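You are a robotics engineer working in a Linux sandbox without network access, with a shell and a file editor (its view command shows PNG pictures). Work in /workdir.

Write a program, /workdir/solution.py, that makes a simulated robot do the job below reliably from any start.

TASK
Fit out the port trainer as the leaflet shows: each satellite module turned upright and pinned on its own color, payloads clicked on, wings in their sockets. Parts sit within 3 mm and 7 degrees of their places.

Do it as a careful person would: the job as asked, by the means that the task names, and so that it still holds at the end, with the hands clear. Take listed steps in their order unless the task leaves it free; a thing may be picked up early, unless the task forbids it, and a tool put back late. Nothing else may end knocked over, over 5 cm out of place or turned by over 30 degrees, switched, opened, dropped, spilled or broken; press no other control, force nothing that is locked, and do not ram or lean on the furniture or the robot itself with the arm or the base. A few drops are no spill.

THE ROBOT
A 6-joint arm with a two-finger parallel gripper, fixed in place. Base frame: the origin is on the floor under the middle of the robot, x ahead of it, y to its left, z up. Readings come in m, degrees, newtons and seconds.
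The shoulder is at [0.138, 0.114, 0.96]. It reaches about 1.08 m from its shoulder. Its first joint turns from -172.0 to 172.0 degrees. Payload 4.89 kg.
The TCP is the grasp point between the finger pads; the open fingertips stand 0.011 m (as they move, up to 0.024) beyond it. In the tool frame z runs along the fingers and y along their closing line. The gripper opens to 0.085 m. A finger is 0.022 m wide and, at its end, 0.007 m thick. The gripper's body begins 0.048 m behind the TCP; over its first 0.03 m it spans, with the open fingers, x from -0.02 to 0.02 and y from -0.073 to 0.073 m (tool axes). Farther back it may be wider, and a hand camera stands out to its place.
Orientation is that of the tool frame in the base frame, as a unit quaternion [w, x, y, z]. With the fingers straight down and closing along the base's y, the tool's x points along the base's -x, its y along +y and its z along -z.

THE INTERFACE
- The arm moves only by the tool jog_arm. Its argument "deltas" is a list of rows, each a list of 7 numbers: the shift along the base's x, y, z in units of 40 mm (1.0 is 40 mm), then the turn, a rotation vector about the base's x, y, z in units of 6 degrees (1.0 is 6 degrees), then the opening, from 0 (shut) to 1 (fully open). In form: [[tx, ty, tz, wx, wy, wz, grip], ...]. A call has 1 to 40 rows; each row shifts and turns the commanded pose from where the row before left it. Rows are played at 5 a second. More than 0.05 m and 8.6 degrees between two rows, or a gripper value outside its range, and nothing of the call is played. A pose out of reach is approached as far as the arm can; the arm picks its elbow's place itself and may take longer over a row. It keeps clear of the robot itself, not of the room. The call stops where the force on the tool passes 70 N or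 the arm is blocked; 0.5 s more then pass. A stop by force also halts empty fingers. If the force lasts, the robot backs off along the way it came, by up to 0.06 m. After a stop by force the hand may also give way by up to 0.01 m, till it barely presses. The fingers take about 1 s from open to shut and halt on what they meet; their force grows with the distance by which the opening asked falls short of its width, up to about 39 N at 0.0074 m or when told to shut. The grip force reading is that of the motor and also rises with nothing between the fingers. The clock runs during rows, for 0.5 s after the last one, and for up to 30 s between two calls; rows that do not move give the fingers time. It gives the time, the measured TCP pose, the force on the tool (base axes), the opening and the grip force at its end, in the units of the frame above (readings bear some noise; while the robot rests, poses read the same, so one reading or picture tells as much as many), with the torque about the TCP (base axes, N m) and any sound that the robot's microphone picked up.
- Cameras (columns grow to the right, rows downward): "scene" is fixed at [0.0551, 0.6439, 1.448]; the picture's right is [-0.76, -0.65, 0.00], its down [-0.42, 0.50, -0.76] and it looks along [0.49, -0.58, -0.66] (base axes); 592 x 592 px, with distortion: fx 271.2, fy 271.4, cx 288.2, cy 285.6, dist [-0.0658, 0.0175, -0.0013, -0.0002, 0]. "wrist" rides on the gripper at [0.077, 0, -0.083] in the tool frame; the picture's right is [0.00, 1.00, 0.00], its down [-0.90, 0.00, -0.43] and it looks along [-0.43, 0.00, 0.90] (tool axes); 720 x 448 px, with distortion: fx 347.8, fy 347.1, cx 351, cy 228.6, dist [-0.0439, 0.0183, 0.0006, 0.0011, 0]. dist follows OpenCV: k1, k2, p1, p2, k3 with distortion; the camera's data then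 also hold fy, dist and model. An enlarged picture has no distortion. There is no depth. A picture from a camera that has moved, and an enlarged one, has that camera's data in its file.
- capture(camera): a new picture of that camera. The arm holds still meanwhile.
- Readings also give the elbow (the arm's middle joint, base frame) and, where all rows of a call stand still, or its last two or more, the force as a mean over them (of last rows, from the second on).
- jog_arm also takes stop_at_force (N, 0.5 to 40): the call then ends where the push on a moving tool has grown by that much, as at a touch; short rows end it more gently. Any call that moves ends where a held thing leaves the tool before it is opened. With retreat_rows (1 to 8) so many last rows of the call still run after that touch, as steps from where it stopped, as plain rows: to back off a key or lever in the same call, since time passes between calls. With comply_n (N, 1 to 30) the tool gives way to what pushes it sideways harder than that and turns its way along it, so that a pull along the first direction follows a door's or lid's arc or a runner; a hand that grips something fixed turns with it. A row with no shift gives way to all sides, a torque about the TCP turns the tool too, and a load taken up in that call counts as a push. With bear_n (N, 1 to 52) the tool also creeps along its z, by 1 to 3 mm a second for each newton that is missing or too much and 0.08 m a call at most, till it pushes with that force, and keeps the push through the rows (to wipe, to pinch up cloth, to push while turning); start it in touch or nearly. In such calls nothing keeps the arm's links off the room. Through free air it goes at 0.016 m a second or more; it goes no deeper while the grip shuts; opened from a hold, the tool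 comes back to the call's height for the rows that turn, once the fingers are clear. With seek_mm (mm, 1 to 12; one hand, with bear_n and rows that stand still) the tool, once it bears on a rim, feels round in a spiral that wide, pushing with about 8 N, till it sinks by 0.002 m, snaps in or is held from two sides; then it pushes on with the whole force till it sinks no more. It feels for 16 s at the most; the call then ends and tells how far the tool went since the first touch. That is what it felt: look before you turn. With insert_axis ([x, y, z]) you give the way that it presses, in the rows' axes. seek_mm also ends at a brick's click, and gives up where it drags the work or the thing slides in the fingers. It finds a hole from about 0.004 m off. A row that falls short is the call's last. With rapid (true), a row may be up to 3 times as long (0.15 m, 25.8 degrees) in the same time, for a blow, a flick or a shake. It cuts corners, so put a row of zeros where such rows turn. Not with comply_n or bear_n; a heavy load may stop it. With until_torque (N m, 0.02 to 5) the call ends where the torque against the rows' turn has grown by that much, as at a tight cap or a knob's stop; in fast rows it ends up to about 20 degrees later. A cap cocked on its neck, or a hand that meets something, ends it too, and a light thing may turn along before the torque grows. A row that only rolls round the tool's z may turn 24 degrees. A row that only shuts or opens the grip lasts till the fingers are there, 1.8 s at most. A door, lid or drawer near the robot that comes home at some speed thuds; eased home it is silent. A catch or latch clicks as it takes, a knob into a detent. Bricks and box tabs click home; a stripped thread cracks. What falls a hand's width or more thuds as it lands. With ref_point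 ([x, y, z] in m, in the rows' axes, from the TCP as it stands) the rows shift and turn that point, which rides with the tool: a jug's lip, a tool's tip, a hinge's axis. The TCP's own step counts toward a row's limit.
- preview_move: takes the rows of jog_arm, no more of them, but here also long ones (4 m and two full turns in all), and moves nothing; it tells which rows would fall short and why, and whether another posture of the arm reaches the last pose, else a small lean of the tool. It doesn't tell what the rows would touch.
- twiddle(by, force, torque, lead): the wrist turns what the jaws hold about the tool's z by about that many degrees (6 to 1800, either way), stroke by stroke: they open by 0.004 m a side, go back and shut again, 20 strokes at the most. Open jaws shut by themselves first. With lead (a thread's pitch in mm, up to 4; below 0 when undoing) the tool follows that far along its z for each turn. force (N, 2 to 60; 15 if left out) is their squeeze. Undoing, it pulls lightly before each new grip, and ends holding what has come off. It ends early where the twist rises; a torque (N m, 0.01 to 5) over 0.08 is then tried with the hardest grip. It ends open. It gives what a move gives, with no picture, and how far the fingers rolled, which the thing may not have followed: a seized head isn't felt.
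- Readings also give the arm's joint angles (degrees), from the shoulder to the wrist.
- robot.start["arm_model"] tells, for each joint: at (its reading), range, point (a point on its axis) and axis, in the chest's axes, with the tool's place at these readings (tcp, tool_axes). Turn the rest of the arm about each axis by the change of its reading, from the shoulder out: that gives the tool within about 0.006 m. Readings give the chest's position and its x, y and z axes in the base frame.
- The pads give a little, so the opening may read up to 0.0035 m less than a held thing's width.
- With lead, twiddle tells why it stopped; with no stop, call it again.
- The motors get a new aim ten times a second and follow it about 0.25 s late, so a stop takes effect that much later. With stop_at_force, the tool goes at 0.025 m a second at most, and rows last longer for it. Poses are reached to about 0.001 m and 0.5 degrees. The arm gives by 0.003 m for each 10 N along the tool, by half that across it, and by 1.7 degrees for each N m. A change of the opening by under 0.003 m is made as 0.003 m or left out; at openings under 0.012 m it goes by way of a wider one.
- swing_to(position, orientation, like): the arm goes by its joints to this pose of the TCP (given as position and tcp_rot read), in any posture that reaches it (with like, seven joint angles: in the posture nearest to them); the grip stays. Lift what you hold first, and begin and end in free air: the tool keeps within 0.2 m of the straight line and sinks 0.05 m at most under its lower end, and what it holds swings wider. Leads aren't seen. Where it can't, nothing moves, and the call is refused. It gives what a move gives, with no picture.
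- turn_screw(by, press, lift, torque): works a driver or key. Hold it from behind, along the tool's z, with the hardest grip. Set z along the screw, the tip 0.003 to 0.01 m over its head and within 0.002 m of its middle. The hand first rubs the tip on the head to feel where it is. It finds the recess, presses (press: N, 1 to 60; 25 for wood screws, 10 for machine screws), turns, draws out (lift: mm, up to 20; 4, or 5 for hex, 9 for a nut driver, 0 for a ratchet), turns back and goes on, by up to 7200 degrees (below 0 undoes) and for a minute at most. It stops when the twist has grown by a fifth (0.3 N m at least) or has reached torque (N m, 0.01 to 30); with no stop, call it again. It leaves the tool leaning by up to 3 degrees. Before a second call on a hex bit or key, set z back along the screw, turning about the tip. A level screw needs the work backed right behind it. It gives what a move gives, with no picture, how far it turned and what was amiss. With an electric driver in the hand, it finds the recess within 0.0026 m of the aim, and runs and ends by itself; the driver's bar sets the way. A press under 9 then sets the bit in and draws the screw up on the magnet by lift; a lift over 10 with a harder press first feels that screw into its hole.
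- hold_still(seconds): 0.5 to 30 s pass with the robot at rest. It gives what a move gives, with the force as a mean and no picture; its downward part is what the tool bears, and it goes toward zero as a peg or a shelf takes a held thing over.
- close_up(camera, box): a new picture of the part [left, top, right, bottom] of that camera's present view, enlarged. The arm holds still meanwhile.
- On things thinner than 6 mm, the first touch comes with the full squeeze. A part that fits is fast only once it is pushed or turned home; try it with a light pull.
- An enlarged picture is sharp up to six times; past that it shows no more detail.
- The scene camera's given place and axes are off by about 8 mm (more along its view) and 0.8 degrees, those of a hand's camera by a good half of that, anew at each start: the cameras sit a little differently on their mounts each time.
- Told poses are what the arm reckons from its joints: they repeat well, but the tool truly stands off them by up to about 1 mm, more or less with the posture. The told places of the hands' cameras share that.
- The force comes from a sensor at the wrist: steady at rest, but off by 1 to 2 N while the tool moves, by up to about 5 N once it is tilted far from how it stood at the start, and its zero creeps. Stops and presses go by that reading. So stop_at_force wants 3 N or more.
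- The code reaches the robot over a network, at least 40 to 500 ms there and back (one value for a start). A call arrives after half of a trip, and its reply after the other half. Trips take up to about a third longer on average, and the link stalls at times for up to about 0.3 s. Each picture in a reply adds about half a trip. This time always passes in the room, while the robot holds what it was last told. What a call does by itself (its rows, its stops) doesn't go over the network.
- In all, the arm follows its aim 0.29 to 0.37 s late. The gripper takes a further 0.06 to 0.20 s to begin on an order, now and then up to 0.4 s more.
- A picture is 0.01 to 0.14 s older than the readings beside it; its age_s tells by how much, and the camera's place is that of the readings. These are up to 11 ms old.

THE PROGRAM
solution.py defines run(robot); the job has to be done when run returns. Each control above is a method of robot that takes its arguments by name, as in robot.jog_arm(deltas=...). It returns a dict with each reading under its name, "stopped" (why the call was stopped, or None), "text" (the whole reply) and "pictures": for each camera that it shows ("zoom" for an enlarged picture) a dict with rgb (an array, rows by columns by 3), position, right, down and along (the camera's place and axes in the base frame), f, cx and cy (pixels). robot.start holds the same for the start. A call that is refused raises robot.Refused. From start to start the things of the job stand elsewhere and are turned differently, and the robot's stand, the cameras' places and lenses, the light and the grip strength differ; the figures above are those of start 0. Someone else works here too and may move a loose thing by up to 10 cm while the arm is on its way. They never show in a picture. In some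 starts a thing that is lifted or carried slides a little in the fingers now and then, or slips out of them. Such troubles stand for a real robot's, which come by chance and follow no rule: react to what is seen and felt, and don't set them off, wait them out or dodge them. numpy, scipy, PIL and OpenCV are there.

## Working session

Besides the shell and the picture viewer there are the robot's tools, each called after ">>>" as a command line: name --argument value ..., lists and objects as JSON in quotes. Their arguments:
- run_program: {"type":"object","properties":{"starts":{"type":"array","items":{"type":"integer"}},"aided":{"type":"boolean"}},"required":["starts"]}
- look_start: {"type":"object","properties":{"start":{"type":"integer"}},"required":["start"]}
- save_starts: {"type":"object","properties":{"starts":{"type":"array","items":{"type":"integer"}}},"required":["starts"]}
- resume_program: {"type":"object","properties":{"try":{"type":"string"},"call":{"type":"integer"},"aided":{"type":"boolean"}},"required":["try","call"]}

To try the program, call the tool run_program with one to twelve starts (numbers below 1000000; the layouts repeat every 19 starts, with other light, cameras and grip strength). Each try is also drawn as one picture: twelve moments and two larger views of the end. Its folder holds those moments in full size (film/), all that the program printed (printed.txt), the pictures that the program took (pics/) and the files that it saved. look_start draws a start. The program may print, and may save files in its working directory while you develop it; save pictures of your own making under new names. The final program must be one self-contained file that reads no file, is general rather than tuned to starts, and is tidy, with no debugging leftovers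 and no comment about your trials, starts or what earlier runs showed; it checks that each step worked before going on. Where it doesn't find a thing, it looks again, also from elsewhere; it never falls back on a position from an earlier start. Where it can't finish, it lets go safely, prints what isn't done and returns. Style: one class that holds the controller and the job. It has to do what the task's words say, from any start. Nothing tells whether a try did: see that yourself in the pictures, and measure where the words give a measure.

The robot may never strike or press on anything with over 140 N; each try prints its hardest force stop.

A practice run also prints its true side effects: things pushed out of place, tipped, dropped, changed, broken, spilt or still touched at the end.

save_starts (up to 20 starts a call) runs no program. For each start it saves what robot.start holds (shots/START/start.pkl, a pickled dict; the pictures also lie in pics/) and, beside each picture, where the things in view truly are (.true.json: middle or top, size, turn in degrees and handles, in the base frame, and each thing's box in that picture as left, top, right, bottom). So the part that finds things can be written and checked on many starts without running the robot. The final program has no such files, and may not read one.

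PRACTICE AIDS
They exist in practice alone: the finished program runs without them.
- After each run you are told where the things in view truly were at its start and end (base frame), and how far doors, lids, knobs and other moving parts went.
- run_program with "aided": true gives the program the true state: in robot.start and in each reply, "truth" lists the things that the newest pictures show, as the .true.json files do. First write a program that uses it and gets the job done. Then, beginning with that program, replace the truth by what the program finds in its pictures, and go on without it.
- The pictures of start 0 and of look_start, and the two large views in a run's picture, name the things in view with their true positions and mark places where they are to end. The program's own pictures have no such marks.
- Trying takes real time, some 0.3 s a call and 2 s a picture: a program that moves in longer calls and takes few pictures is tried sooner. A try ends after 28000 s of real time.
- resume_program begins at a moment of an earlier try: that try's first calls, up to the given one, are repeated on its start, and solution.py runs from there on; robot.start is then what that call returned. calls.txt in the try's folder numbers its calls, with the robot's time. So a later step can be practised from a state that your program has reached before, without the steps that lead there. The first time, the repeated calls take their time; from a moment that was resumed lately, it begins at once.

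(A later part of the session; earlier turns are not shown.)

```bash
cd /workdir; ls; ls src dev runs; wc -l src/*; ls -t /tmp/bash_jobs.$UID/ | head -5; for d in $(ls -t /tmp/bash_jobs.$UID/ | head -4); do ls -la /tmp/bash_jobs.$UID/$d; done
```

```text
__pycache__
dev
pics
runs
shots
solution.py
src
start0
dev:
base.py
build.sh
cal.pkl
lib.py
mont.py
old_survey.py
t_cal.py
t_det.py
t_l.py
t_plan.py
t_w.py
tri.py

runs:
002_start1
003_start0
004_start0
006_start11
006_start14
006_start21
006_start35
006_start38
006_start6
007_start0
007_start1
007_start2
007_start4
008_start0

src:
a_geom.py
b_models.py
c_vision.py
d_arm.py
e_parts.py
f_job.py
z_dev.py
  209 src/a_geom.py
  102 src/b_models.py
  312 src/c_vision.py
  105 src/d_arm.py
   83 src/e_parts.py
  555 src/f_job.py
   50 src/z_dev.py
 1416 total
7ddf479d3798
total 20
drwx------ 2 agent agent 4096 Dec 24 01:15 .
drwx------ 3 agent agent 4096 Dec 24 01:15 ..
-rw-r--r-- 1 agent agent    5 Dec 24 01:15 pid
-rw-r--r-- 1 agent agent    0 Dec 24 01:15 stderr
-rw-r--r-- 1 agent agent  603 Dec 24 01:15 stdout
-rw-r--r-- 1 agent agent  311 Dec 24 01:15 waiter
```

```bash
cd /workdir; cat src/a_geom.py src/b_models.py
```

```text
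from functools import lru_cache
from itertools import product
from operator import itemgetter
from types import SimpleNamespace as Record

import cv2
import numpy as np
from numpy.linalg import norm
from scipy.ndimage import gaussian_filter1d
from scipy.spatial import ConvexHull
from scipy.spatial.transform import Rotation

X, Y, Z = np.eye(3)
CUBE = np.array(list(product((-1, 1), repeat=3)))
first = itemgetter(0)


# ---------------------------------------------------------------- poses

def shift(*xyz):
    pose = np.eye(4)
    pose[:3, 3] = np.ravel(xyz)
    return pose


def turn(axis, degrees):
    pose = np.eye(4)
    pose[:3, :3] = cv2.Rodrigues(np.radians(np.asarray(axis, float) * degrees))[0]
    return pose


def frame(x, z, origin=(0, 0, 0)):
    """The pose with this z axis whose x axis is nearest to x."""
    z = unit(z)
    x = unit(x - z * (x @ z))
    pose = shift(origin)
    pose[:3, :3] = np.column_stack([x, np.cross(z, x), z])
    return pose


def unit(v):
    return v / np.maximum(norm(v, axis=-1, keepdims=True), 1e-12)


def inverse(pose):
    out = np.eye(4)
    out[:3, :3] = pose[:3, :3].T
    out[:3, 3] = -pose[:3, 3] @ pose[:3, :3]
    return out


def carry(pose, points):
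    return np.asarray(points) @ pose[:3, :3].T + pose[:3, 3]


def nudged(pose, twist):
    """The pose shifted by twist[:3] and turned about its own origin by twist[3:]."""
    out = turn(twist[3:], 1) @ pose
    out[:3, 3] = pose[:3, 3] + twist[:3]
    return out


def twist_to(start, goal):
    spin = Rotation.from_matrix(goal[:3, :3] @ start[:3, :3].T).as_rotvec(degrees=True)
    return np.concatenate([goal[:3, 3] - start[:3, 3], spin])


def line(start, goal, pace, swing=8.0):
    """Poses from start (left out) to goal, at most pace mm and swing degrees apart."""
    twist = twist_to(start, goal)
    count = int(max(norm(twist[:3]) / pace, norm(twist[3:]) / swing)) + 1
    return [nudged(start, twist * k / count) for k in range(1, count + 1)]


def distance(a, b):
    return norm(a[:3, 3] - b[:3, 3])


def angle(a, b):
    return np.degrees(np.arccos(np.clip(unit(a) @ unit(b), -1, 1)))


def heading(v):
    return np.degrees(np.arctan2(v[1], v[0]))


# ---------------------------------------------------------------- shapes, built of convex solids

def solid(points, paint, pose=None, face=None):
    """The hull of the points. With face, only the outline of the side that looks that way counts."""
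    points = np.asarray(points, float)
    if pose is not None:
        points = carry(pose, points)
        face = None if face is None else pose[:3, :3] @ face
    hull = ConvexHull(points)
    normals = hull.equations[:, :3]
    edges = []
    for i, (corners, neighbours) in enumerate(zip(hull.simplices, hull.neighbors)):
        for k, j in enumerate(neighbours):
            wanted = face is None or max(normals[i] @ face, normals[j] @ face) > 0.99
            if i < j and wanted and normals[i] @ normals[j] < 0.9999:
                edges.append((points[corners[k - 1]], points[corners[k - 2]], normals[i], normals[j]))
    planes = hull.equations[np.unique(hull.equations.round(4) + 0.0, axis=0, return_index=True)[1]]
    corners = points[hull.vertices]
    middle = (corners.min(0) + corners.max(0)) / 2
    return Record(paint=paint, planes=planes, edges=edges, corners=corners, middle=middle, flat=face is not None, detail=1,
                  radius=norm(corners - middle, axis=1).max(),
                  triangles=points[hull.simplices], normals=normals)


def span(size):
    return (-size / 2, size / 2) if np.isscalar(size) else size


def box(x, y, z, paint, pose=None, face=None):
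    """Each of x, y and z is a pair of bounds, or a size about zero."""
    return solid(list(product(span(x), span(y), span(z))), paint, pose, face)


def rounded_box(x, y, z, radius, paint):
    arc = [(np.cos(a), np.sin(a)) for a in np.radians([0, 22.5, 45, 67.5, 90])]
    ball = radius * np.array([np.roll([c, s, 0], k) for c, s in arc for k in range(3)])
    bounds = np.array([span(x), span(y), span(z)])
    core = np.ptp(bounds, axis=1) / 2 - radius
    return solid(np.vstack([bounds.mean(1) + signs * (core + ball) for signs in product((-1, 1), repeat=3)]), paint)


def lathe(profile, paint, pose=None, sides=24, face=None):
    """A body of revolution about z; the profile lists (radius, z)."""
    angles = np.arange(sides) * 2 * np.pi / sides
    return solid([(r * np.cos(a), r * np.sin(a), z) for r, z in profile for a in angles], paint, pose, face)


def disc(radius, z, paint, pose=None, sides=24, way=1):
    return lathe([(radius, z), (radius, z + 0.05 * way)], paint, pose, sides, Z * way)


def shape(solids, pitch=1.5, grain=2.5):
    """Solids with samples along their edges (every pitch) and over their skin (every grain)."""
    rows, paints = [], []
    for s in solids:
        for a, b, left, right in s.edges:
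            length = norm(b - a)
            count = max(round(length * s.detail / pitch), int(length * s.detail > 0.5))
            rows += [(a + (b - a) * (k + 0.5) / count, (b - a) / length, left, right) for k in range(count)]
            paints += [s.paint] * count
    at, along, left, right = np.array(rows).transpose(1, 0, 2)
    edges = Record(at=at, along=along, left=left, right=right, paint=np.array(paints),
                   crease=(left * right).sum(1) < 0.75)
    skin = []
    for s in solids:
        sides = s.triangles[:, 1:] - s.triangles[:, :1]
        area = np.cumsum(norm(np.cross(sides[:, 0], sides[:, 1]), axis=1)) / 2
        marks = np.arange(grain ** 2 / 2, area[-1], grain ** 2)
        which = np.searchsorted(area, marks)
        uv = np.arange(1, len(marks) + 1)[:, None] * [0.7548777, 0.5698403] % 1
        uv = np.where(uv.sum(1, keepdims=True) > 1, 1 - uv, uv)
        spots = s.triangles[which, 0] + np.einsum("nk,nkd->nd", uv, sides[which])
        outside = gap_to(solids, spots + 0.03 * s.normals[which]) > 0
        skin += [(p, n, s.paint) for p, n in zip(spots[outside], s.normals[which][outside])]
    spots, normals, paints = map(np.array, zip(*skin))
    corners = np.vstack([s.corners for s in solids])
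    middle = (corners.min(0) + corners.max(0)) / 2
    return Record(solids=solids, bulk=[s for s in solids if not s.flat], edges=edges, grain=grain,
                  skin=Record(at=spots, normal=normals, paint=paints), corners=corners[ConvexHull(corners).vertices],
                  middle=middle, radius=norm(corners - middle, axis=1).max())


def gap_to(solids, points):
    """A lower bound on each point's distance from the solids; below zero inside them."""
    gap = np.full(len(points), np.inf)
    for s in solids:
        gap = np.minimum(gap, (points @ s.planes[:, :3].T + s.planes[:, 3]).max(1))
    return gap


def gap_within(form, pose, points, margins, limit):
    """The least gap between a body and balls about the points, as far as it is under the limit."""
    offsets = points - carry(pose, form.middle)
    near = np.einsum("nd,nd->n", offsets, offsets) < (form.radius + margins + max(limit, 0)) ** 2
    if not near.any():
        return limit
    points, margins = carry(inverse(pose), points[near]), margins[near]
    near = (abs(points - form.middle) - np.ptp(form.corners, axis=0) / 2).max(1) - margins < limit
    return (gap_to(form.bulk, points[near]) - margins[near]).min(initial=limit)


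def hidden(bodies, eye, points, slack=0.3):
    """Which points the bodies, given as (shape, pose), hide from the eye."""
    blocked = np.zeros(len(points), bool)
    for form, pose in bodies:
        back = inverse(pose)
        start = carry(back, eye)
        rays = carry(back, points) - start
        reach = norm(rays, axis=1)
        rays = rays / reach[:, None]
        for s in [form] + form.solids:
            to_middle = s.middle - start
            near = np.flatnonzero(~blocked & (to_middle @ to_middle - (rays @ to_middle) ** 2 < s.radius ** 2))
            if s is form and not len(near):
                break
            if s is form or not len(near):
                continue
            slope = rays[near] @ s.planes[:, :3].T
            crossing = -(s.planes[:, :3] @ start + s.planes[:, 3] + 0.01) / np.where(abs(slope) < 1e-9, 1e-9, slope)
            enters = np.where(slope < -1e-9, crossing, 0).max(1)
            leaves = np.where(slope < -1e-9, np.inf, crossing).min(1)
            blocked[near] = (enters < leaves) & (enters < reach[near] - slack)
    return blocked


# ---------------------------------------------------------------- the kit

DECK = 55
PORT_TOP = 73
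PORT_RADIUS = 88
PORT_FACE = 22
PIN_HEIGHT = 65
PORTS = {"green": -90, "blue": 90, "gold": -150, "purple": 150}
SOCKET_RADIUS = 85
SOCKET_TOP = 69
SOCKETS = (30, -30)
WINDOW = -690


def station(azimuth, radius, height):
    """A place on the trainer, with x pointing outward."""
    return turn(Z, azimuth) @ shift(radius, 0, height)


def trainer_shape():
    solids = [lathe([(134.6, 0), (134.6, DECK)], "white", sides=6), lathe([(142.7, 0), (142.7, 4)], "white", sides=6),
              disc(50.2, DECK + 0.3, "white", sides=6)]
    for colour, azimuth in PORTS.items():
        place = station(azimuth, PORT_RADIUS, 0)
        solids += [box(43.6, 47.6, (DECK, PORT_TOP - 0.2), colour, place),
                   box(43.6, 61.7, (DECK, DECK + 3), colour, place),
                   box(19.2, 15.3, (PORT_TOP - 0.2, PORT_TOP - 0.15), "any", place, Z)]
        solids += [disc(3, 21.8 * way, "any", place @ shift(0, 0, PIN_HEIGHT) @ turn(Y, 90), way=way)
                   for way in (-1, 1)]
    for azimuth in SOCKETS:
        place = station(azimuth, SOCKET_RADIUS, 0)
        solids += [box(21.5, 28.5, (DECK, SOCKET_TOP), "black", place),
                   box(10, 17, (SOCKET_TOP, SOCKET_TOP + 0.05), "black", place, Z)]
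    return shape(solids, 2.0, 6.0)


def module_shape(colour):
    """Origin at the middle of the body, z towards the stud, x along the hole in the tang."""
    tang = list(product((-9, 9), (-7, 7), (-39.5, -25))) + list(product((-7.5, 7.5), (-5.5, 5.5), [-41]))
    solids = [rounded_box(34, 50, 50, 3, "white"), solid(tang, "brass"),
              lathe([(4.9, 25), (4.9, 31.8), (3.7, 33)], "brass")]
    for way in (-1, 1):
        solids += [box((17 * way, 17.3 * way), 38.1, 38.1, colour, face=X * way),
                   box(18.4, (25 * way, 25.3 * way), 32.1, "brass", face=Y * way),
                   disc(3.3, 9 * way, "any", shift(0, 0, -33) @ turn(Y, 90), way=way)]
    return shape(solids, grain=3.0)


def pin_shape():
    """Origin at the middle of the head, z away from the tip."""
    tip = lathe([(2, -44), (2.5, -47), (1, -51)], "any")
    tip.detail = 4
    return shape([lathe([(7.85, -8), (7.85, 7), (6.9, 8)], "red"), lathe([(2.5, -8), (2.5, -47), (1.5, -49)], "steel"), tip], 1.0, 1.5)


def telescope_shape():
    return shape([lathe([(12, 0), (12, 14)], "green"), lathe([(13, 14), (13, 18)], "green"),
                  lathe([(11.5, 18), (11.5, 56)], "white"), disc(9.5, 56, "black"), disc(5.5, 0, "any", way=-1)], grain=2.0)


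def thruster_shape():
    return shape([lathe([(12, 0), (12, 14)], "gold"), lathe([(6, 14), (17, 42)], "black"), disc(15.2, 42, "black"),
                  disc(5.5, 0, "any", way=-1)], grain=2.0)


def dish_shape():
    return shape([lathe([(12, 0), (12, 14)], "navy"), lathe([(6, 14), (6, 22)], "steel"),
                  lathe([(6, 22), (25, 31.5), (24, 33)], "white"), lathe([(1.5, 33), (1.5, 40)], "brass"),
                  lathe([(3, 40), (3, 44)], "brass"), disc(5.5, 0, "any", way=-1)], grain=2.0)


def wing_shape():
    """Origin at the end of the tang, z up the wing, x through its faces."""
    solids = [box(3.9, 49.9, (28, 127.8), "gold steel navy"), box(13.8, 23.6, (12, 28), "steel"), box(9, 16, (0, 12), "steel")]
    for way in (-1, 1):
        cells, strips = (1.9 * way, 2.05 * way), (1.9 * way, 2.1 * way)
        solids += [box(cells, 44.8, (31.9, 123.9), "navy", face=X * way), box(strips, 1.6, (31.9, 123.9), "any", face=X * way)]
        solids += [box(strips, 44.8, (z - 1, z + 1), "any", face=X * way) for z in (54.4, 77.9, 101.4)]
    return shape(solids, 2.0, 3.0)


def leaflet_shape():
    return shape([solid([(x, y, z) for y in (-210, 210) for x, z in ((-96, 2), (90, 265), (96, 2))], "white")], 5.0, 14.0)


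def pin_rack_shape(length):
    """Origin on the bench under the middle of the row of heads, x towards the tips."""
    return shape([box((10.5, 45), length + 46, (0, 14.5), "steel")], 5.0, 10.0)


def wing_rack_shape(length):
    sockets = [box(22, 29, (4, 18), "steel", shift(0, y, 0)) for y in span(length)]
    return shape([box(36, length + 54, (0, 4), "steel")] + sockets, 5.0, 10.0)


def resting(form, tilt, roll=0, height=0.0, headings=range(0, 360, 15)):
    """Poses with the z axis tilted by so much from the vertical and the lowest point at this height."""
    attitude = turn(Y, tilt) @ turn(Z, roll)
    lowered = shift(0, 0, height - carry(attitude, form.corners)[:, 2].min()) @ attitude
    return [turn(Z, yaw) @ lowered for yaw in headings]
```

```bash
cd /workdir; cat src/c_vision.py src/d_arm.py
```

```text
# ---------------------------------------------------------------- pictures

MAT_COLOUR = np.array([0.58, 0.78, 1.0])
ON_A_SURFACE = np.diag([10, 10, 0.7, 0.3, 0.3, 15.0])
ANYHOW = np.diag([10, 10, 10, 15, 15, 15.0])


def read_picture(data, white):
    """A picture freed of distortion and colour cast, with its camera's told pose."""
    lens = np.array([[data["f"], 0, data["cx"]], [0, data.get("fy", data["f"]), data["cy"]], [0, 0, 1]])
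    rgb = np.ascontiguousarray(data["rgb"])
    if data.get("dist") is not None:
        maps = cv2.initUndistortRectifyMap(lens, np.asarray(data["dist"], float), None, lens, rgb.shape[1::-1], cv2.CV_32F)
        rgb = cv2.remap(rgb, *maps, cv2.INTER_CUBIC, borderMode=cv2.BORDER_REPLICATE)
    told = frame(np.asarray(data["right"]), np.asarray(data["along"]), 1000 * np.asarray(data["position"]))
    return Record(rgb=np.minimum(rgb / white, 255).astype(np.float32), white=white, lens=lens, told=told, pose=told,
                  hand=[], maps={})


def colour_cast(rgb):
    """The colour of white, judged from the blue mat of the bench."""
    rgb = np.asarray(rgb, np.float32)
    hue, saturation, value = cv2.split(cv2.cvtColor(rgb, cv2.COLOR_RGB2HSV))
    mat = (abs(hue - 212) < 16) & (abs(saturation - 0.47) < 0.19) & (value > 70) & (value < 250)
    if mat.mean() < 0.01:
        return np.ones(3)
    white = np.median(rgb[mat] / value[mat][:, None], axis=0) / MAT_COLOUR
    return white / white.max()


def project(view, points):
    """Pixels and depths."""
    local = (np.asarray(points) - view.pose[:3, 3]) @ view.pose[:3, :3]
    depth = np.maximum(local[..., 2], 1e-3)
    return (local @ view.lens[:2].T) / depth[..., None], depth


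def within(view, pixels, border=2):
    return ((pixels >= border) & (pixels <= np.array(view.rgb.shape[1::-1]) - 1 - border)).all(-1)


def box_around(view, points):
    """A part of the view, in the view's own proportions, that holds the points."""
    pixels, whole = project(view, points)[0], np.array(view.rgb.shape[1::-1])
    size = whole * min((np.ptp(pixels, axis=0) / whole).max() + 0.08, 1)
    corner = np.clip((pixels.min(0) + pixels.max(0) - size) / 2, 0, whole - size)
    return [int(value) for value in (*corner, *(corner + size))]


def sample(image, pixels):
    pixels = np.asarray(pixels, np.float32)
    return cv2.remap(image, pixels[..., 0], pixels[..., 1], cv2.INTER_LINEAR, borderMode=cv2.BORDER_REPLICATE)


def ramp(value, zero, one):
    return np.clip((value - zero) / (one - zero), 0, 1)


def likeness(rgb, paint):
    """How well each colour suits a paint, or a blend of several, from 0 to 1."""
    if " " in paint:
        return np.minimum(sum(likeness(rgb, one) for one in paint.split()), 1)
    hue, saturation, value = cv2.split(cv2.cvtColor(np.asarray(rgb, np.float32), cv2.COLOR_RGB2HSV))
    saturation = saturation * (1 + 0.5 * ramp(rgb.min(-1), 140, 200) * ramp(value, 240, 255))
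    if paint == "any":
        return np.ones_like(hue)
    if paint == "white":
        return ramp(saturation, 0.30, 0.18) * ramp(value, 70, 115)
    if paint == "steel":
        return ramp(saturation, 0.34, 0.22) * ramp(value, 45, 75)
    if paint == "black":
        return ramp(value, 115, 80) * ramp(saturation * value, 34, 20)
    centre, width, pale, full = {"red": (355, 14, 0.25, 0.40), "gold": (40, 20, 0.24, 0.40), "brass": (65, 50, 0.08, 0.18),
                                 "green": (145, 35, 0.16, 0.30), "blue": (212, 18, 0.20, 0.34),
                                 "navy": (224, 10, 0.50, 0.62), "purple": (275, 25, 0.20, 0.32)}[paint]
    return ramp(abs((hue - centre + 180) % 360 - 180), width + 10, width) * ramp(saturation, pale, full) * ramp(value, 15, 35)


def paint_map(view, paint):
    if paint not in view.maps:
        view.maps[paint] = likeness(cv2.GaussianBlur(view.rgb, (0, 0), 0.8), paint)
    return view.maps[paint]


def visible_edges(view, form, pose, others):
    """The samples of a body's edges that show in the view, with their outward normals in the picture."""
    e, eye = form.edges, view.pose[:3, 3]
    sight = unit(carry(inverse(pose), eye) - e.at)
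    left, right = (sight * e.left).sum(1), (sight * e.right).sum(1)
    outline = left * right < 0
    points = carry(pose, e.at)
    index = np.flatnonzero((outline | (e.crease & (np.minimum(left, right) > 0.1))) & within(view, project(view, points)[0], 4))
    index = index[~hidden([(form, pose)] + others + view.hand, eye, points[index])]
    pixels = project(view, points[index])[0]
    tangent = unit(project(view, carry(pose, e.at[index] + 0.1 * e.along[index]))[0] - pixels)
    normal = tangent[:, ::-1] * [1, -1]
    across = np.cross(sight[index], e.along[index])
    across *= np.sign((across * (e.left + e.right)[index]).sum(1))[:, None]
    outward = project(view, carry(pose, e.at[index] + 0.1 * across))[0] - pixels
    normal *= np.where((normal * outward).sum(1) < 0, -1, 1)[:, None]
    return Record(view=view, at=e.at[index], paint=e.paint[index], outline=outline[index], pixels=pixels, normal=normal)


def trace_edges(view, form, pose, others, reach):
    """Adds to each visible edge sample the likeliest steps in colour within reach (mm) across it."""
    seen = visible_edges(view, form, pose, others)
    if len(seen.at) < 8:
        return None
    seen.scale = view.lens[0, 0] / np.median(project(view, carry(pose, seen.at))[1])
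    step = max(0.5, reach * seen.scale / 24, seen.scale / 12)
    half = int(max(reach * seen.scale, 2.5) / step) + 6
    offsets = np.arange(-half, half + 1) * step
    lines = seen.pixels[:, None] + offsets[:, None] * seen.normal[:, None]
    tangent = seen.normal[:, None, ::-1] * [1, -1] * max(0.7, 0.3 * seen.scale)
    colours = np.mean([sample(view.rgb, lines + k * tangent) for k in range(-2, 3)], axis=0)
    slope = norm(gaussian_filter1d(colours, 1.4, axis=1, order=1, mode="nearest"), axis=2)
    like = np.ones(slope.shape)
    for paint in set(seen.paint):
        like[seen.paint == paint] = likeness(colours[seen.paint == paint], paint)
    inner, outer = like[:, :-10], like[:, 10:]
    fitting = (0.1 + 0.9 * inner) * np.where(seen.outline[:, None], 1 - 0.5 * outer, 0.05 + 0.45 * outer)
    before, here, after = slope[:, 4:-6], slope[:, 5:-5], slope[:, 6:-4]
    strength = np.where((here > before) & (here >= after), fitting * here ** 2 / (here ** 2 + 16), 0)
    summit = offsets[5:-5] + step * (after - before) / np.maximum(2 * (2 * here - before - after), 1e-6)
    best = np.argsort(-strength, axis=1)[:, :4]
    seen.strength = np.take_along_axis(strength, best, 1)
    seen.offset = np.where(seen.strength > 0, np.take_along_axis(summit, best, 1), 0)
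    return seen


def edge_pull(seen, pose, camera, blur):
    """For each traced sample: its place, its misfit (mm), the way that lessens it, and its weight."""
    view = Record(pose=camera, lens=seen.view.lens)
    points = carry(pose, seen.at)
    pixels, depth = project(view, points)
    misses = (seen.offset - ((pixels - seen.pixels) * seen.normal).sum(1)[:, None]) / seen.scale
    weights = seen.strength * np.exp(-0.5 * (misses / max(blur, 0.7 / seen.scale)) ** 2)
    total = weights.sum(1)
    flat = seen.normal * view.lens[[0, 1], [0, 1]]
    way = np.column_stack([flat, -(seen.normal * (pixels - view.lens[:2, 2])).sum(1)]) / depth[:, None] / seen.scale
    return points, (weights * misses).sum(1) / (total + 1e-9), way @ camera[:3, :3].T, total / (total + 0.15)


def levers(points, way, pivot):
    """How a misfit changes with a twist (mm, degrees) about the pivot."""
    return np.hstack([way, np.radians(np.cross(points - pivot, way))])


def fit_pose(views, form, pose, freedom, others=(), reach=5.0):
    """Moves a body till its edges lie on those in the views.

    The rows of freedom are the twists about its middle that are allowed, each as large as is plausible.
    Returns the pose and the share of the outline that was matched.
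    """
    start, amounts, matched = pose @ shift(form.middle), np.zeros(len(freedom)), 0.0
    for radius in [r for r in (12.0, 8.0, 5.0, 3.0, 1.8) if r < reach * 1.01] + [1.0, 0.7]:
        traces = [t for t in (trace_edges(v, form, pose, list(others), radius) for v in views) if t]
        if not traces:
            return pose, 0.0
        for blur in radius * np.array([0.6, 0.5, 0.4, 0.33, 0.33]):
            normal, pull, outline = np.eye(len(freedom)), -amounts, []
            for seen in traces:
                points, miss, way, weight = edge_pull(seen, pose, seen.view.pose, blur)
                outline.append(weight[seen.outline])
                rows = levers(points, way, carry(pose, form.middle)) @ freedom.T
                weight = weight / (2 * max(blur, 0.7 / seen.scale)) ** 2
                normal, pull = normal + rows.T * weight @ rows, pull + rows.T @ (weight * miss)
            amounts = amounts + np.linalg.solve(normal, pull)
            pose = nudged(start, amounts @ freedom) @ shift(-form.middle)
            matched = np.mean(np.concatenate(outline + [[0]]) > 0.4)
    return pose, matched


def fit_mount(views, form, pose, mount, freedom, radii):
    """Fits a fixed body's pose together with the error in how the camera sits on its mount."""
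    for radius in radii:
        for view in views:
            view.pose = view.told @ mount
        traces = [t for t in (trace_edges(v, form, pose, [], radius) for v in views) if t]
        for blur in radius * np.array([0.6, 0.5, 0.4, 0.33, 0.33]):
            normal, pull = np.diag([1.0] * len(freedom) + [0.1] * 3 + [4.0] * 3) * blur ** 2, np.zeros(len(freedom) + 6)
            for seen in traces:
                camera = seen.view.told @ mount
                points, miss, way, weight = edge_pull(seen, pose, camera, blur)
                rows = np.hstack([levers(points, way, pose[:3, 3]) @ freedom.T,
                                  -levers(carry(inverse(camera), points), way @ camera[:3, :3], 0)])
                normal, pull = normal + rows.T * weight @ rows, pull + rows.T @ (weight * miss)
            change = np.linalg.solve(normal, pull)
            pose, mount = nudged(pose, change[:-6] @ freedom), mount @ nudged(np.eye(4), change[-6:])
    for view in views:
        view.pose = view.told @ mount
    return pose, mount


def visible_skin(view, form, pose):
    """The skin samples that a body alone would show, each weighted by how squarely it faces the camera."""
    points = carry(pose, form.skin.at)
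    facing = (unit(view.pose[:3, 3] - points) * (form.skin.normal @ pose[:3, :3].T)).sum(1)
    index = np.flatnonzero((facing > 0.1) & (form.skin.paint != "any"))
    index = index[~hidden([(form, pose)], view.pose[:3, 3], points[index])]
    return points[index], facing[index], form.skin.paint[index]


def share_shown(view, form, pose, others):
    points, facing, _ = visible_skin(view, form, pose)
    shown = within(view, project(view, points)[0]) & ~hidden(others + view.hand, view.pose[:3, 3], points)
    return facing[shown].sum() / max(facing.sum(), 1e-9)


def resemblance(view, form, pose, others, slides=((0, 0),)):
    """How well a body's paints show within its outlines and end there, for each slide (pixels) of its image."""
    points, facing, paints = visible_skin(view, form, pose)
    pixels, depth = project(view, points)
    shown = within(view, pixels) & ~hidden(others + view.hand, view.pose[:3, 3], points)
    slides = np.asarray(slides)[:, None]
    if shown.sum() < 10:
        return np.zeros(len(slides))
    seen = visible_edges(view, form, pose, others)
    step = seen.normal * max(1.8 * view.lens[0, 0] / np.median(depth), 1.8)
    score, total = 0, 0
    for paint in set(paints[shown]):
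        chart, area, rim = paint_map(view, paint), shown & (paints == paint), seen.outline & (seen.paint == paint)
        filled = sample(chart, pixels[area] + slides) @ facing[area] / facing[area].sum()
        spilt = sample(chart, (seen.pixels + step)[rim] + slides).mean(1) if rim.any() else 0.5
        weight = np.sqrt(facing[area].sum()) * (0.4 if paint in ("steel", "brass") else 1)
        score, total = score + weight * np.sqrt(0.02 + filled * (1 - 0.85 * spilt)), total + weight
    return (score / total) ** 2


def agreement(views, form, pose, others):
    """The resemblance over all views, each counting by how much of the body it shows."""
    shares = [(view, share_shown(view, form, pose, others)) for view in views]
    total = sum(share * resemblance(view, form, pose, others)[0] for view, share in shares if share > 0.15)
    return total / max(sum(share for _, share in shares if share > 0.15), 0.6)


def best_fit(views, form, starts, freedom, others, keep=3, reach=5.0):
    """Fits a body from the most promising starting poses; returns the best score and its pose."""
    if len(starts) > keep:
        starts = sorted(starts, key=lambda pose: -agreement(views, form, pose, others))[:keep]
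    fits = [fit_pose(views, form, pose, freedom, others, reach) for pose in starts]
    scored = [(agreement(views, form, pose, others) * np.sqrt(matched), pose) for pose, matched in fits]
    return max(scored, key=first, default=(0.0, None))


def blobs(view, paint, known):
    """The middles (pixels) and areas of the patches of a paint that the known bodies do not explain."""
    explained = np.zeros(view.rgb.shape[:2], np.uint8)
    for form, pose in known + view.hand:
        for s in form.solids:
            pixels, depth = project(view, carry(pose, s.corners))
            if (s.paint == paint or len(form.solids) == 1) and depth.min() > 10:
                cv2.fillConvexPoly(explained, cv2.convexHull(pixels.round().astype(np.int32)), 1)
    patches = cv2.morphologyEx((paint_map(view, paint) > 0.5).astype(np.uint8), cv2.MORPH_OPEN, np.ones((3, 3)))
    if paint == "navy":
        patches = cv2.morphologyEx(patches, cv2.MORPH_CLOSE, np.ones((9, 9)))
    patches &= 1 - cv2.dilate(explained, np.ones((5, 5)))
    _, _, stats, middles = cv2.connectedComponentsWithStats(patches, connectivity=4)
    return list(zip(middles[1:], stats[1:, cv2.CC_STAT_AREA]))


def ray_at_height(view, pixel, height):
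    ray = view.pose[:3, :3] @ np.linalg.solve(view.lens, [*pixel, 1])
    return view.pose[:3, 3] + ray * (height - view.pose[2, 3]) / min(ray[2], -1e-3)


def guess_poses(view, form, paints, rests, known, plausible):
    """Poses in which a body would account for a patch of one of its paints, the likeliest first.

    The rests are poses at the right height; plausible tells whether one of them can be at a place.
    """
    guesses = []
    slides = np.array(list(product((0, -1, 1, -2, 2), repeat=2)), float)
    for paint in paints:
        for (pixel, area), rest in product(blobs(view, paint, known), rests):
            middle = carry(rest, form.middle)
            place = ray_at_height(view, pixel, middle[2])
            pose, scale = shift(place - middle) @ rest, view.lens[0, 0] / project(view, place)[1]
            size = area / (scale * form.grain) ** 2
            if not 0.015 < size / (form.skin.paint == paint).sum() < 0.9 or not plausible(pose):
                continue
            points, facing, kinds = visible_skin(view, form, pose)
            facing = facing * (kinds == paint)
            if not 0.3 * facing.sum() < size < 2 * facing.sum():
                continue
            middle = facing @ points / facing.sum()
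            pose = shift(ray_at_height(view, pixel, middle[2]) - middle) @ pose
            spread = slides * scale * np.clip(form.radius / 15, 1.5, 8)
            scores = resemblance(view, form, pose, [], spread)
            change = ray_at_height(view, pixel + spread[scores.argmax()], middle[2]) - ray_at_height(view, pixel, middle[2])
            guesses.append((scores.max(), shift(change) @ pose))
    return sorted(guesses, key=first, reverse=True)


def guess_leaflet(views, trainer):
    """The pose of the leaflet behind the trainer, from its white lower edge on the mat, and how plain that edge is."""
    along = np.linspace(-200, 200, 16)
    paper = [(-90, y, 10) for y in along] + [(x, y, 1.4 * (x + 97)) for x in (-84, -76, -68) for y in (-203, 203)]
    mat = [(-104, y, 0) for y in along] + [(x, y, 0) for x in (-96, -90, -84) for y in (-226, 226)]
    places = carry(trainer, list(product(range(200, 450, 6), range(-400, 401, 12), [0])))
    guesses = []
    for yaw in range(-45, 46, 3):
        points = places[:, None] + carry(turn(Z, yaw), paper + mat)
        scores = 0
        for view in views:
            pixels = project(view, points)[0]
            whiteness = (sample(paint_map(view, "white") - paint_map(view, "blue"), pixels)) * within(view, pixels)
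            scores = scores + np.minimum(whiteness[:, :len(paper)], -whiteness[:, len(paper):]).clip(0).mean(1) / len(views)
        guesses.append((scores.max(), shift(places[scores.argmax()]) @ turn(Z, yaw)))
    return max(guesses, key=first)


# ---------------------------------------------------------------- the arm and the hand

SHOULDER = np.array([60.0, 0, 960])
UPPER_ARM, FOREARM, SIDE_STEP, WRIST_LINK, TOOL_LENGTH = 425, 392, 134, 100, 242
JOINT_RANGE = np.array([[-165, 165], [-90, 108], [14, 160], [-60, 265], [20, 160], [-172, 172]])
ARM_RADIUS = 48
FULL_OPENING = 85
CAMERA = frame(Y, np.array([-0.431, 0, 0.902]), (77, 0, -83))
DOWN = frame(-X, -Z)


def arm_at(joints):
    """The tool's pose at these joint angles, and points along the core of the forearm and wrist."""
    base, shoulder, elbow, pitch, swivel, roll = joints
    bend = shift(SHOULDER) @ turn(Z, base) @ turn(Y, shoulder) @ shift(0, 0, UPPER_ARM) @ turn(Y, elbow)
    wrist = bend @ shift(0, SIDE_STEP, FOREARM) @ turn(Y, -pitch)
    tool = wrist @ shift(WRIST_LINK, 0, 0) @ turn(X, 90 - swivel) @ DOWN @ turn(Z, roll) @ shift(0, 0, TOOL_LENGTH)
    core = [carry(bend, np.outer(np.linspace(0, FOREARM, 12), Z)), carry(wrist, np.outer(range(-150, 1, 25), Y)),
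            carry(wrist, np.outer(range(-20, 101, 20), X)), carry(tool, np.outer(range(-265, -200, 20), Z))]
    return tool, np.vstack(core)


def joints_for(tool):
    """The joint angles that give this pose in the elbow-up posture, or None."""
    wrist = tool[:3, 3] - TOOL_LENGTH * tool[:3, 2] - SHOULDER
    base = heading(wrist) - np.degrees(np.arcsin(SIDE_STEP / max(np.hypot(*wrist[:2]), SIDE_STEP)))
    plane = turn(Z, base)[:3, :3]
    wrist, x, z = wrist @ plane, tool[:3, 0] @ plane, tool[:3, 2] @ plane
    link = unit(np.array([-z[2], 0, z[0]]))
    out, _, up = wrist - WRIST_LINK * link
    cosine = (out ** 2 + up ** 2 - UPPER_ARM ** 2 - FOREARM ** 2) / (2 * UPPER_ARM * FOREARM)
    elbow = np.arccos(min(max(cosine, -1), 1))
    shoulder = np.arctan2(out, up) - np.arctan2(FOREARM * np.sin(elbow), UPPER_ARM + FOREARM * cosine)
    pitch = shoulder + elbow - np.arctan2(-link[2], link[0])
    roll = np.arctan2(link @ (tool[:3, 1] @ plane), -link @ x)
    joints = np.array([base, *np.degrees([shoulder, elbow, pitch, np.arccos(min(max(z[1], -1), 1)), roll])])
    return joints if ((JOINT_RANGE[:, 0] <= joints) & (joints <= JOINT_RANGE[:, 1])).all() else None


def awkwardness(tool):
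    """A cost for working at this pose: it grows with the tool's tilt and near the ends of the joints' ranges."""
    joints = joints_for(tool) if tool[2, 2] < -0.2 else None
    if joints is None:
        return np.inf
    spare = abs(JOINT_RANGE - joints[:, None]).min(1)
    if spare.min() < 4:
        return np.inf
    return 1.5 * (1 + tool[2, 2]) + 0.4 * (joints[5] / 170) ** 2 + ramp(spare, 16, 4).sum()


def sweep(start, goal, arc, pace):
    """Poses at half pace from start to goal, the tool turning as it would if each joint moved evenly.

    With arc 0 the TCP goes straight, with 1 as the joints would take it. Empty where an end is out of reach.
    """
    begin, end = joints_for(start), joints_for(goal)
    if begin is None or end is None:
        return []
    count = 2
    while True:
        poses = [start]
        for share in (1 - np.cos(np.linspace(0, np.pi, 2 * count + 1)[1:-1])) / 4 + np.arange(1, 2 * count) / (4 * count):
            pose = arm_at(begin + share * (end - begin))[0]
            pose[:3, 3] = arc * pose[:3, 3] + (1 - arc) * (start + share * (goal - start))[:3, 3]
            poses.append(pose)
        poses.append(goal)
        steps = np.array([twist_to(a, b) for a, b in zip(poses[::2], poses[2::2])])
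        excess = max(norm(steps[:, :3], axis=1).max() / pace, norm(steps[:, 3:], axis=1).max() / 8.2)
        if excess <= 1:
            return poses[1:]
        count = int(count * excess) + 1


def fingertip(opening):
    """How far the fingertips stand beyond the TCP."""
    return np.sqrt(57.15 ** 2 - (opening / 2 - 5.2) ** 2) - 32.4


@lru_cache(maxsize=None)
def hand_shape(opening):
    """The gripper with its camera; .fingers is the part that the camera can see."""
    tip, half = fingertip(opening), opening / 2

    def link(width, side, *pivots):
        ring = [(7 * np.cos(a), 7 * np.sin(a)) for a in np.radians(range(0, 360, 45))]
        return solid([(x, side * (y + dy), z + dz) for x in span(width) for y, z in pivots for dy, dz in ring], "black")

    body = [lathe([(38, -205), (38, -98)], "black", sides=12), box((-56, -30), 28, (-121, -82), "black"),
            solid([(x, y * side, z) for x in (-16, 16) for side in (-1, 1) for y, z in ((20, -48), (43, -85), (38, -98))], "black"),
            box(28, 28, (-30, -1), "black", CAMERA), box(12, (0, 55), (-22, -8), "black", CAMERA)]
    fingers = []
    for side in (-1, 1):
        knuckle, outer_knuckle = (half + 7.5, tip - 44.5), (half + 26, tip - 51)
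        pad = [(x * way, side * y, z) for way in (-1, 1) for y in (half, half + 7)
               for x, z in ((11, tip - 37.5), (11, tip - 1), (10, tip))]
        fingers += [solid(pad, "black"), box(15, (side * (half + 7), side * (half + 14.5)), (tip - 48, tip - 6), "black"),
                    link(38, side, knuckle, (12.7, -77)), link(28, side, knuckle, outer_knuckle),
                    link(28, side, outer_knuckle, (57 + 0.11 * opening, -65 - 0.27 * opening))]
    form = shape(body + fingers, 5.0, 7.0)
    form.fingers = Record(solids=fingers, middle=form.middle, radius=form.radius)
    form.probes = np.vstack([form.skin.at, form.edges.at] + [s.corners for s in form.solids])
    form.allowance = 3 * ramp(form.probes[:, 2], tip - 15, tip - 60)
    return form
```

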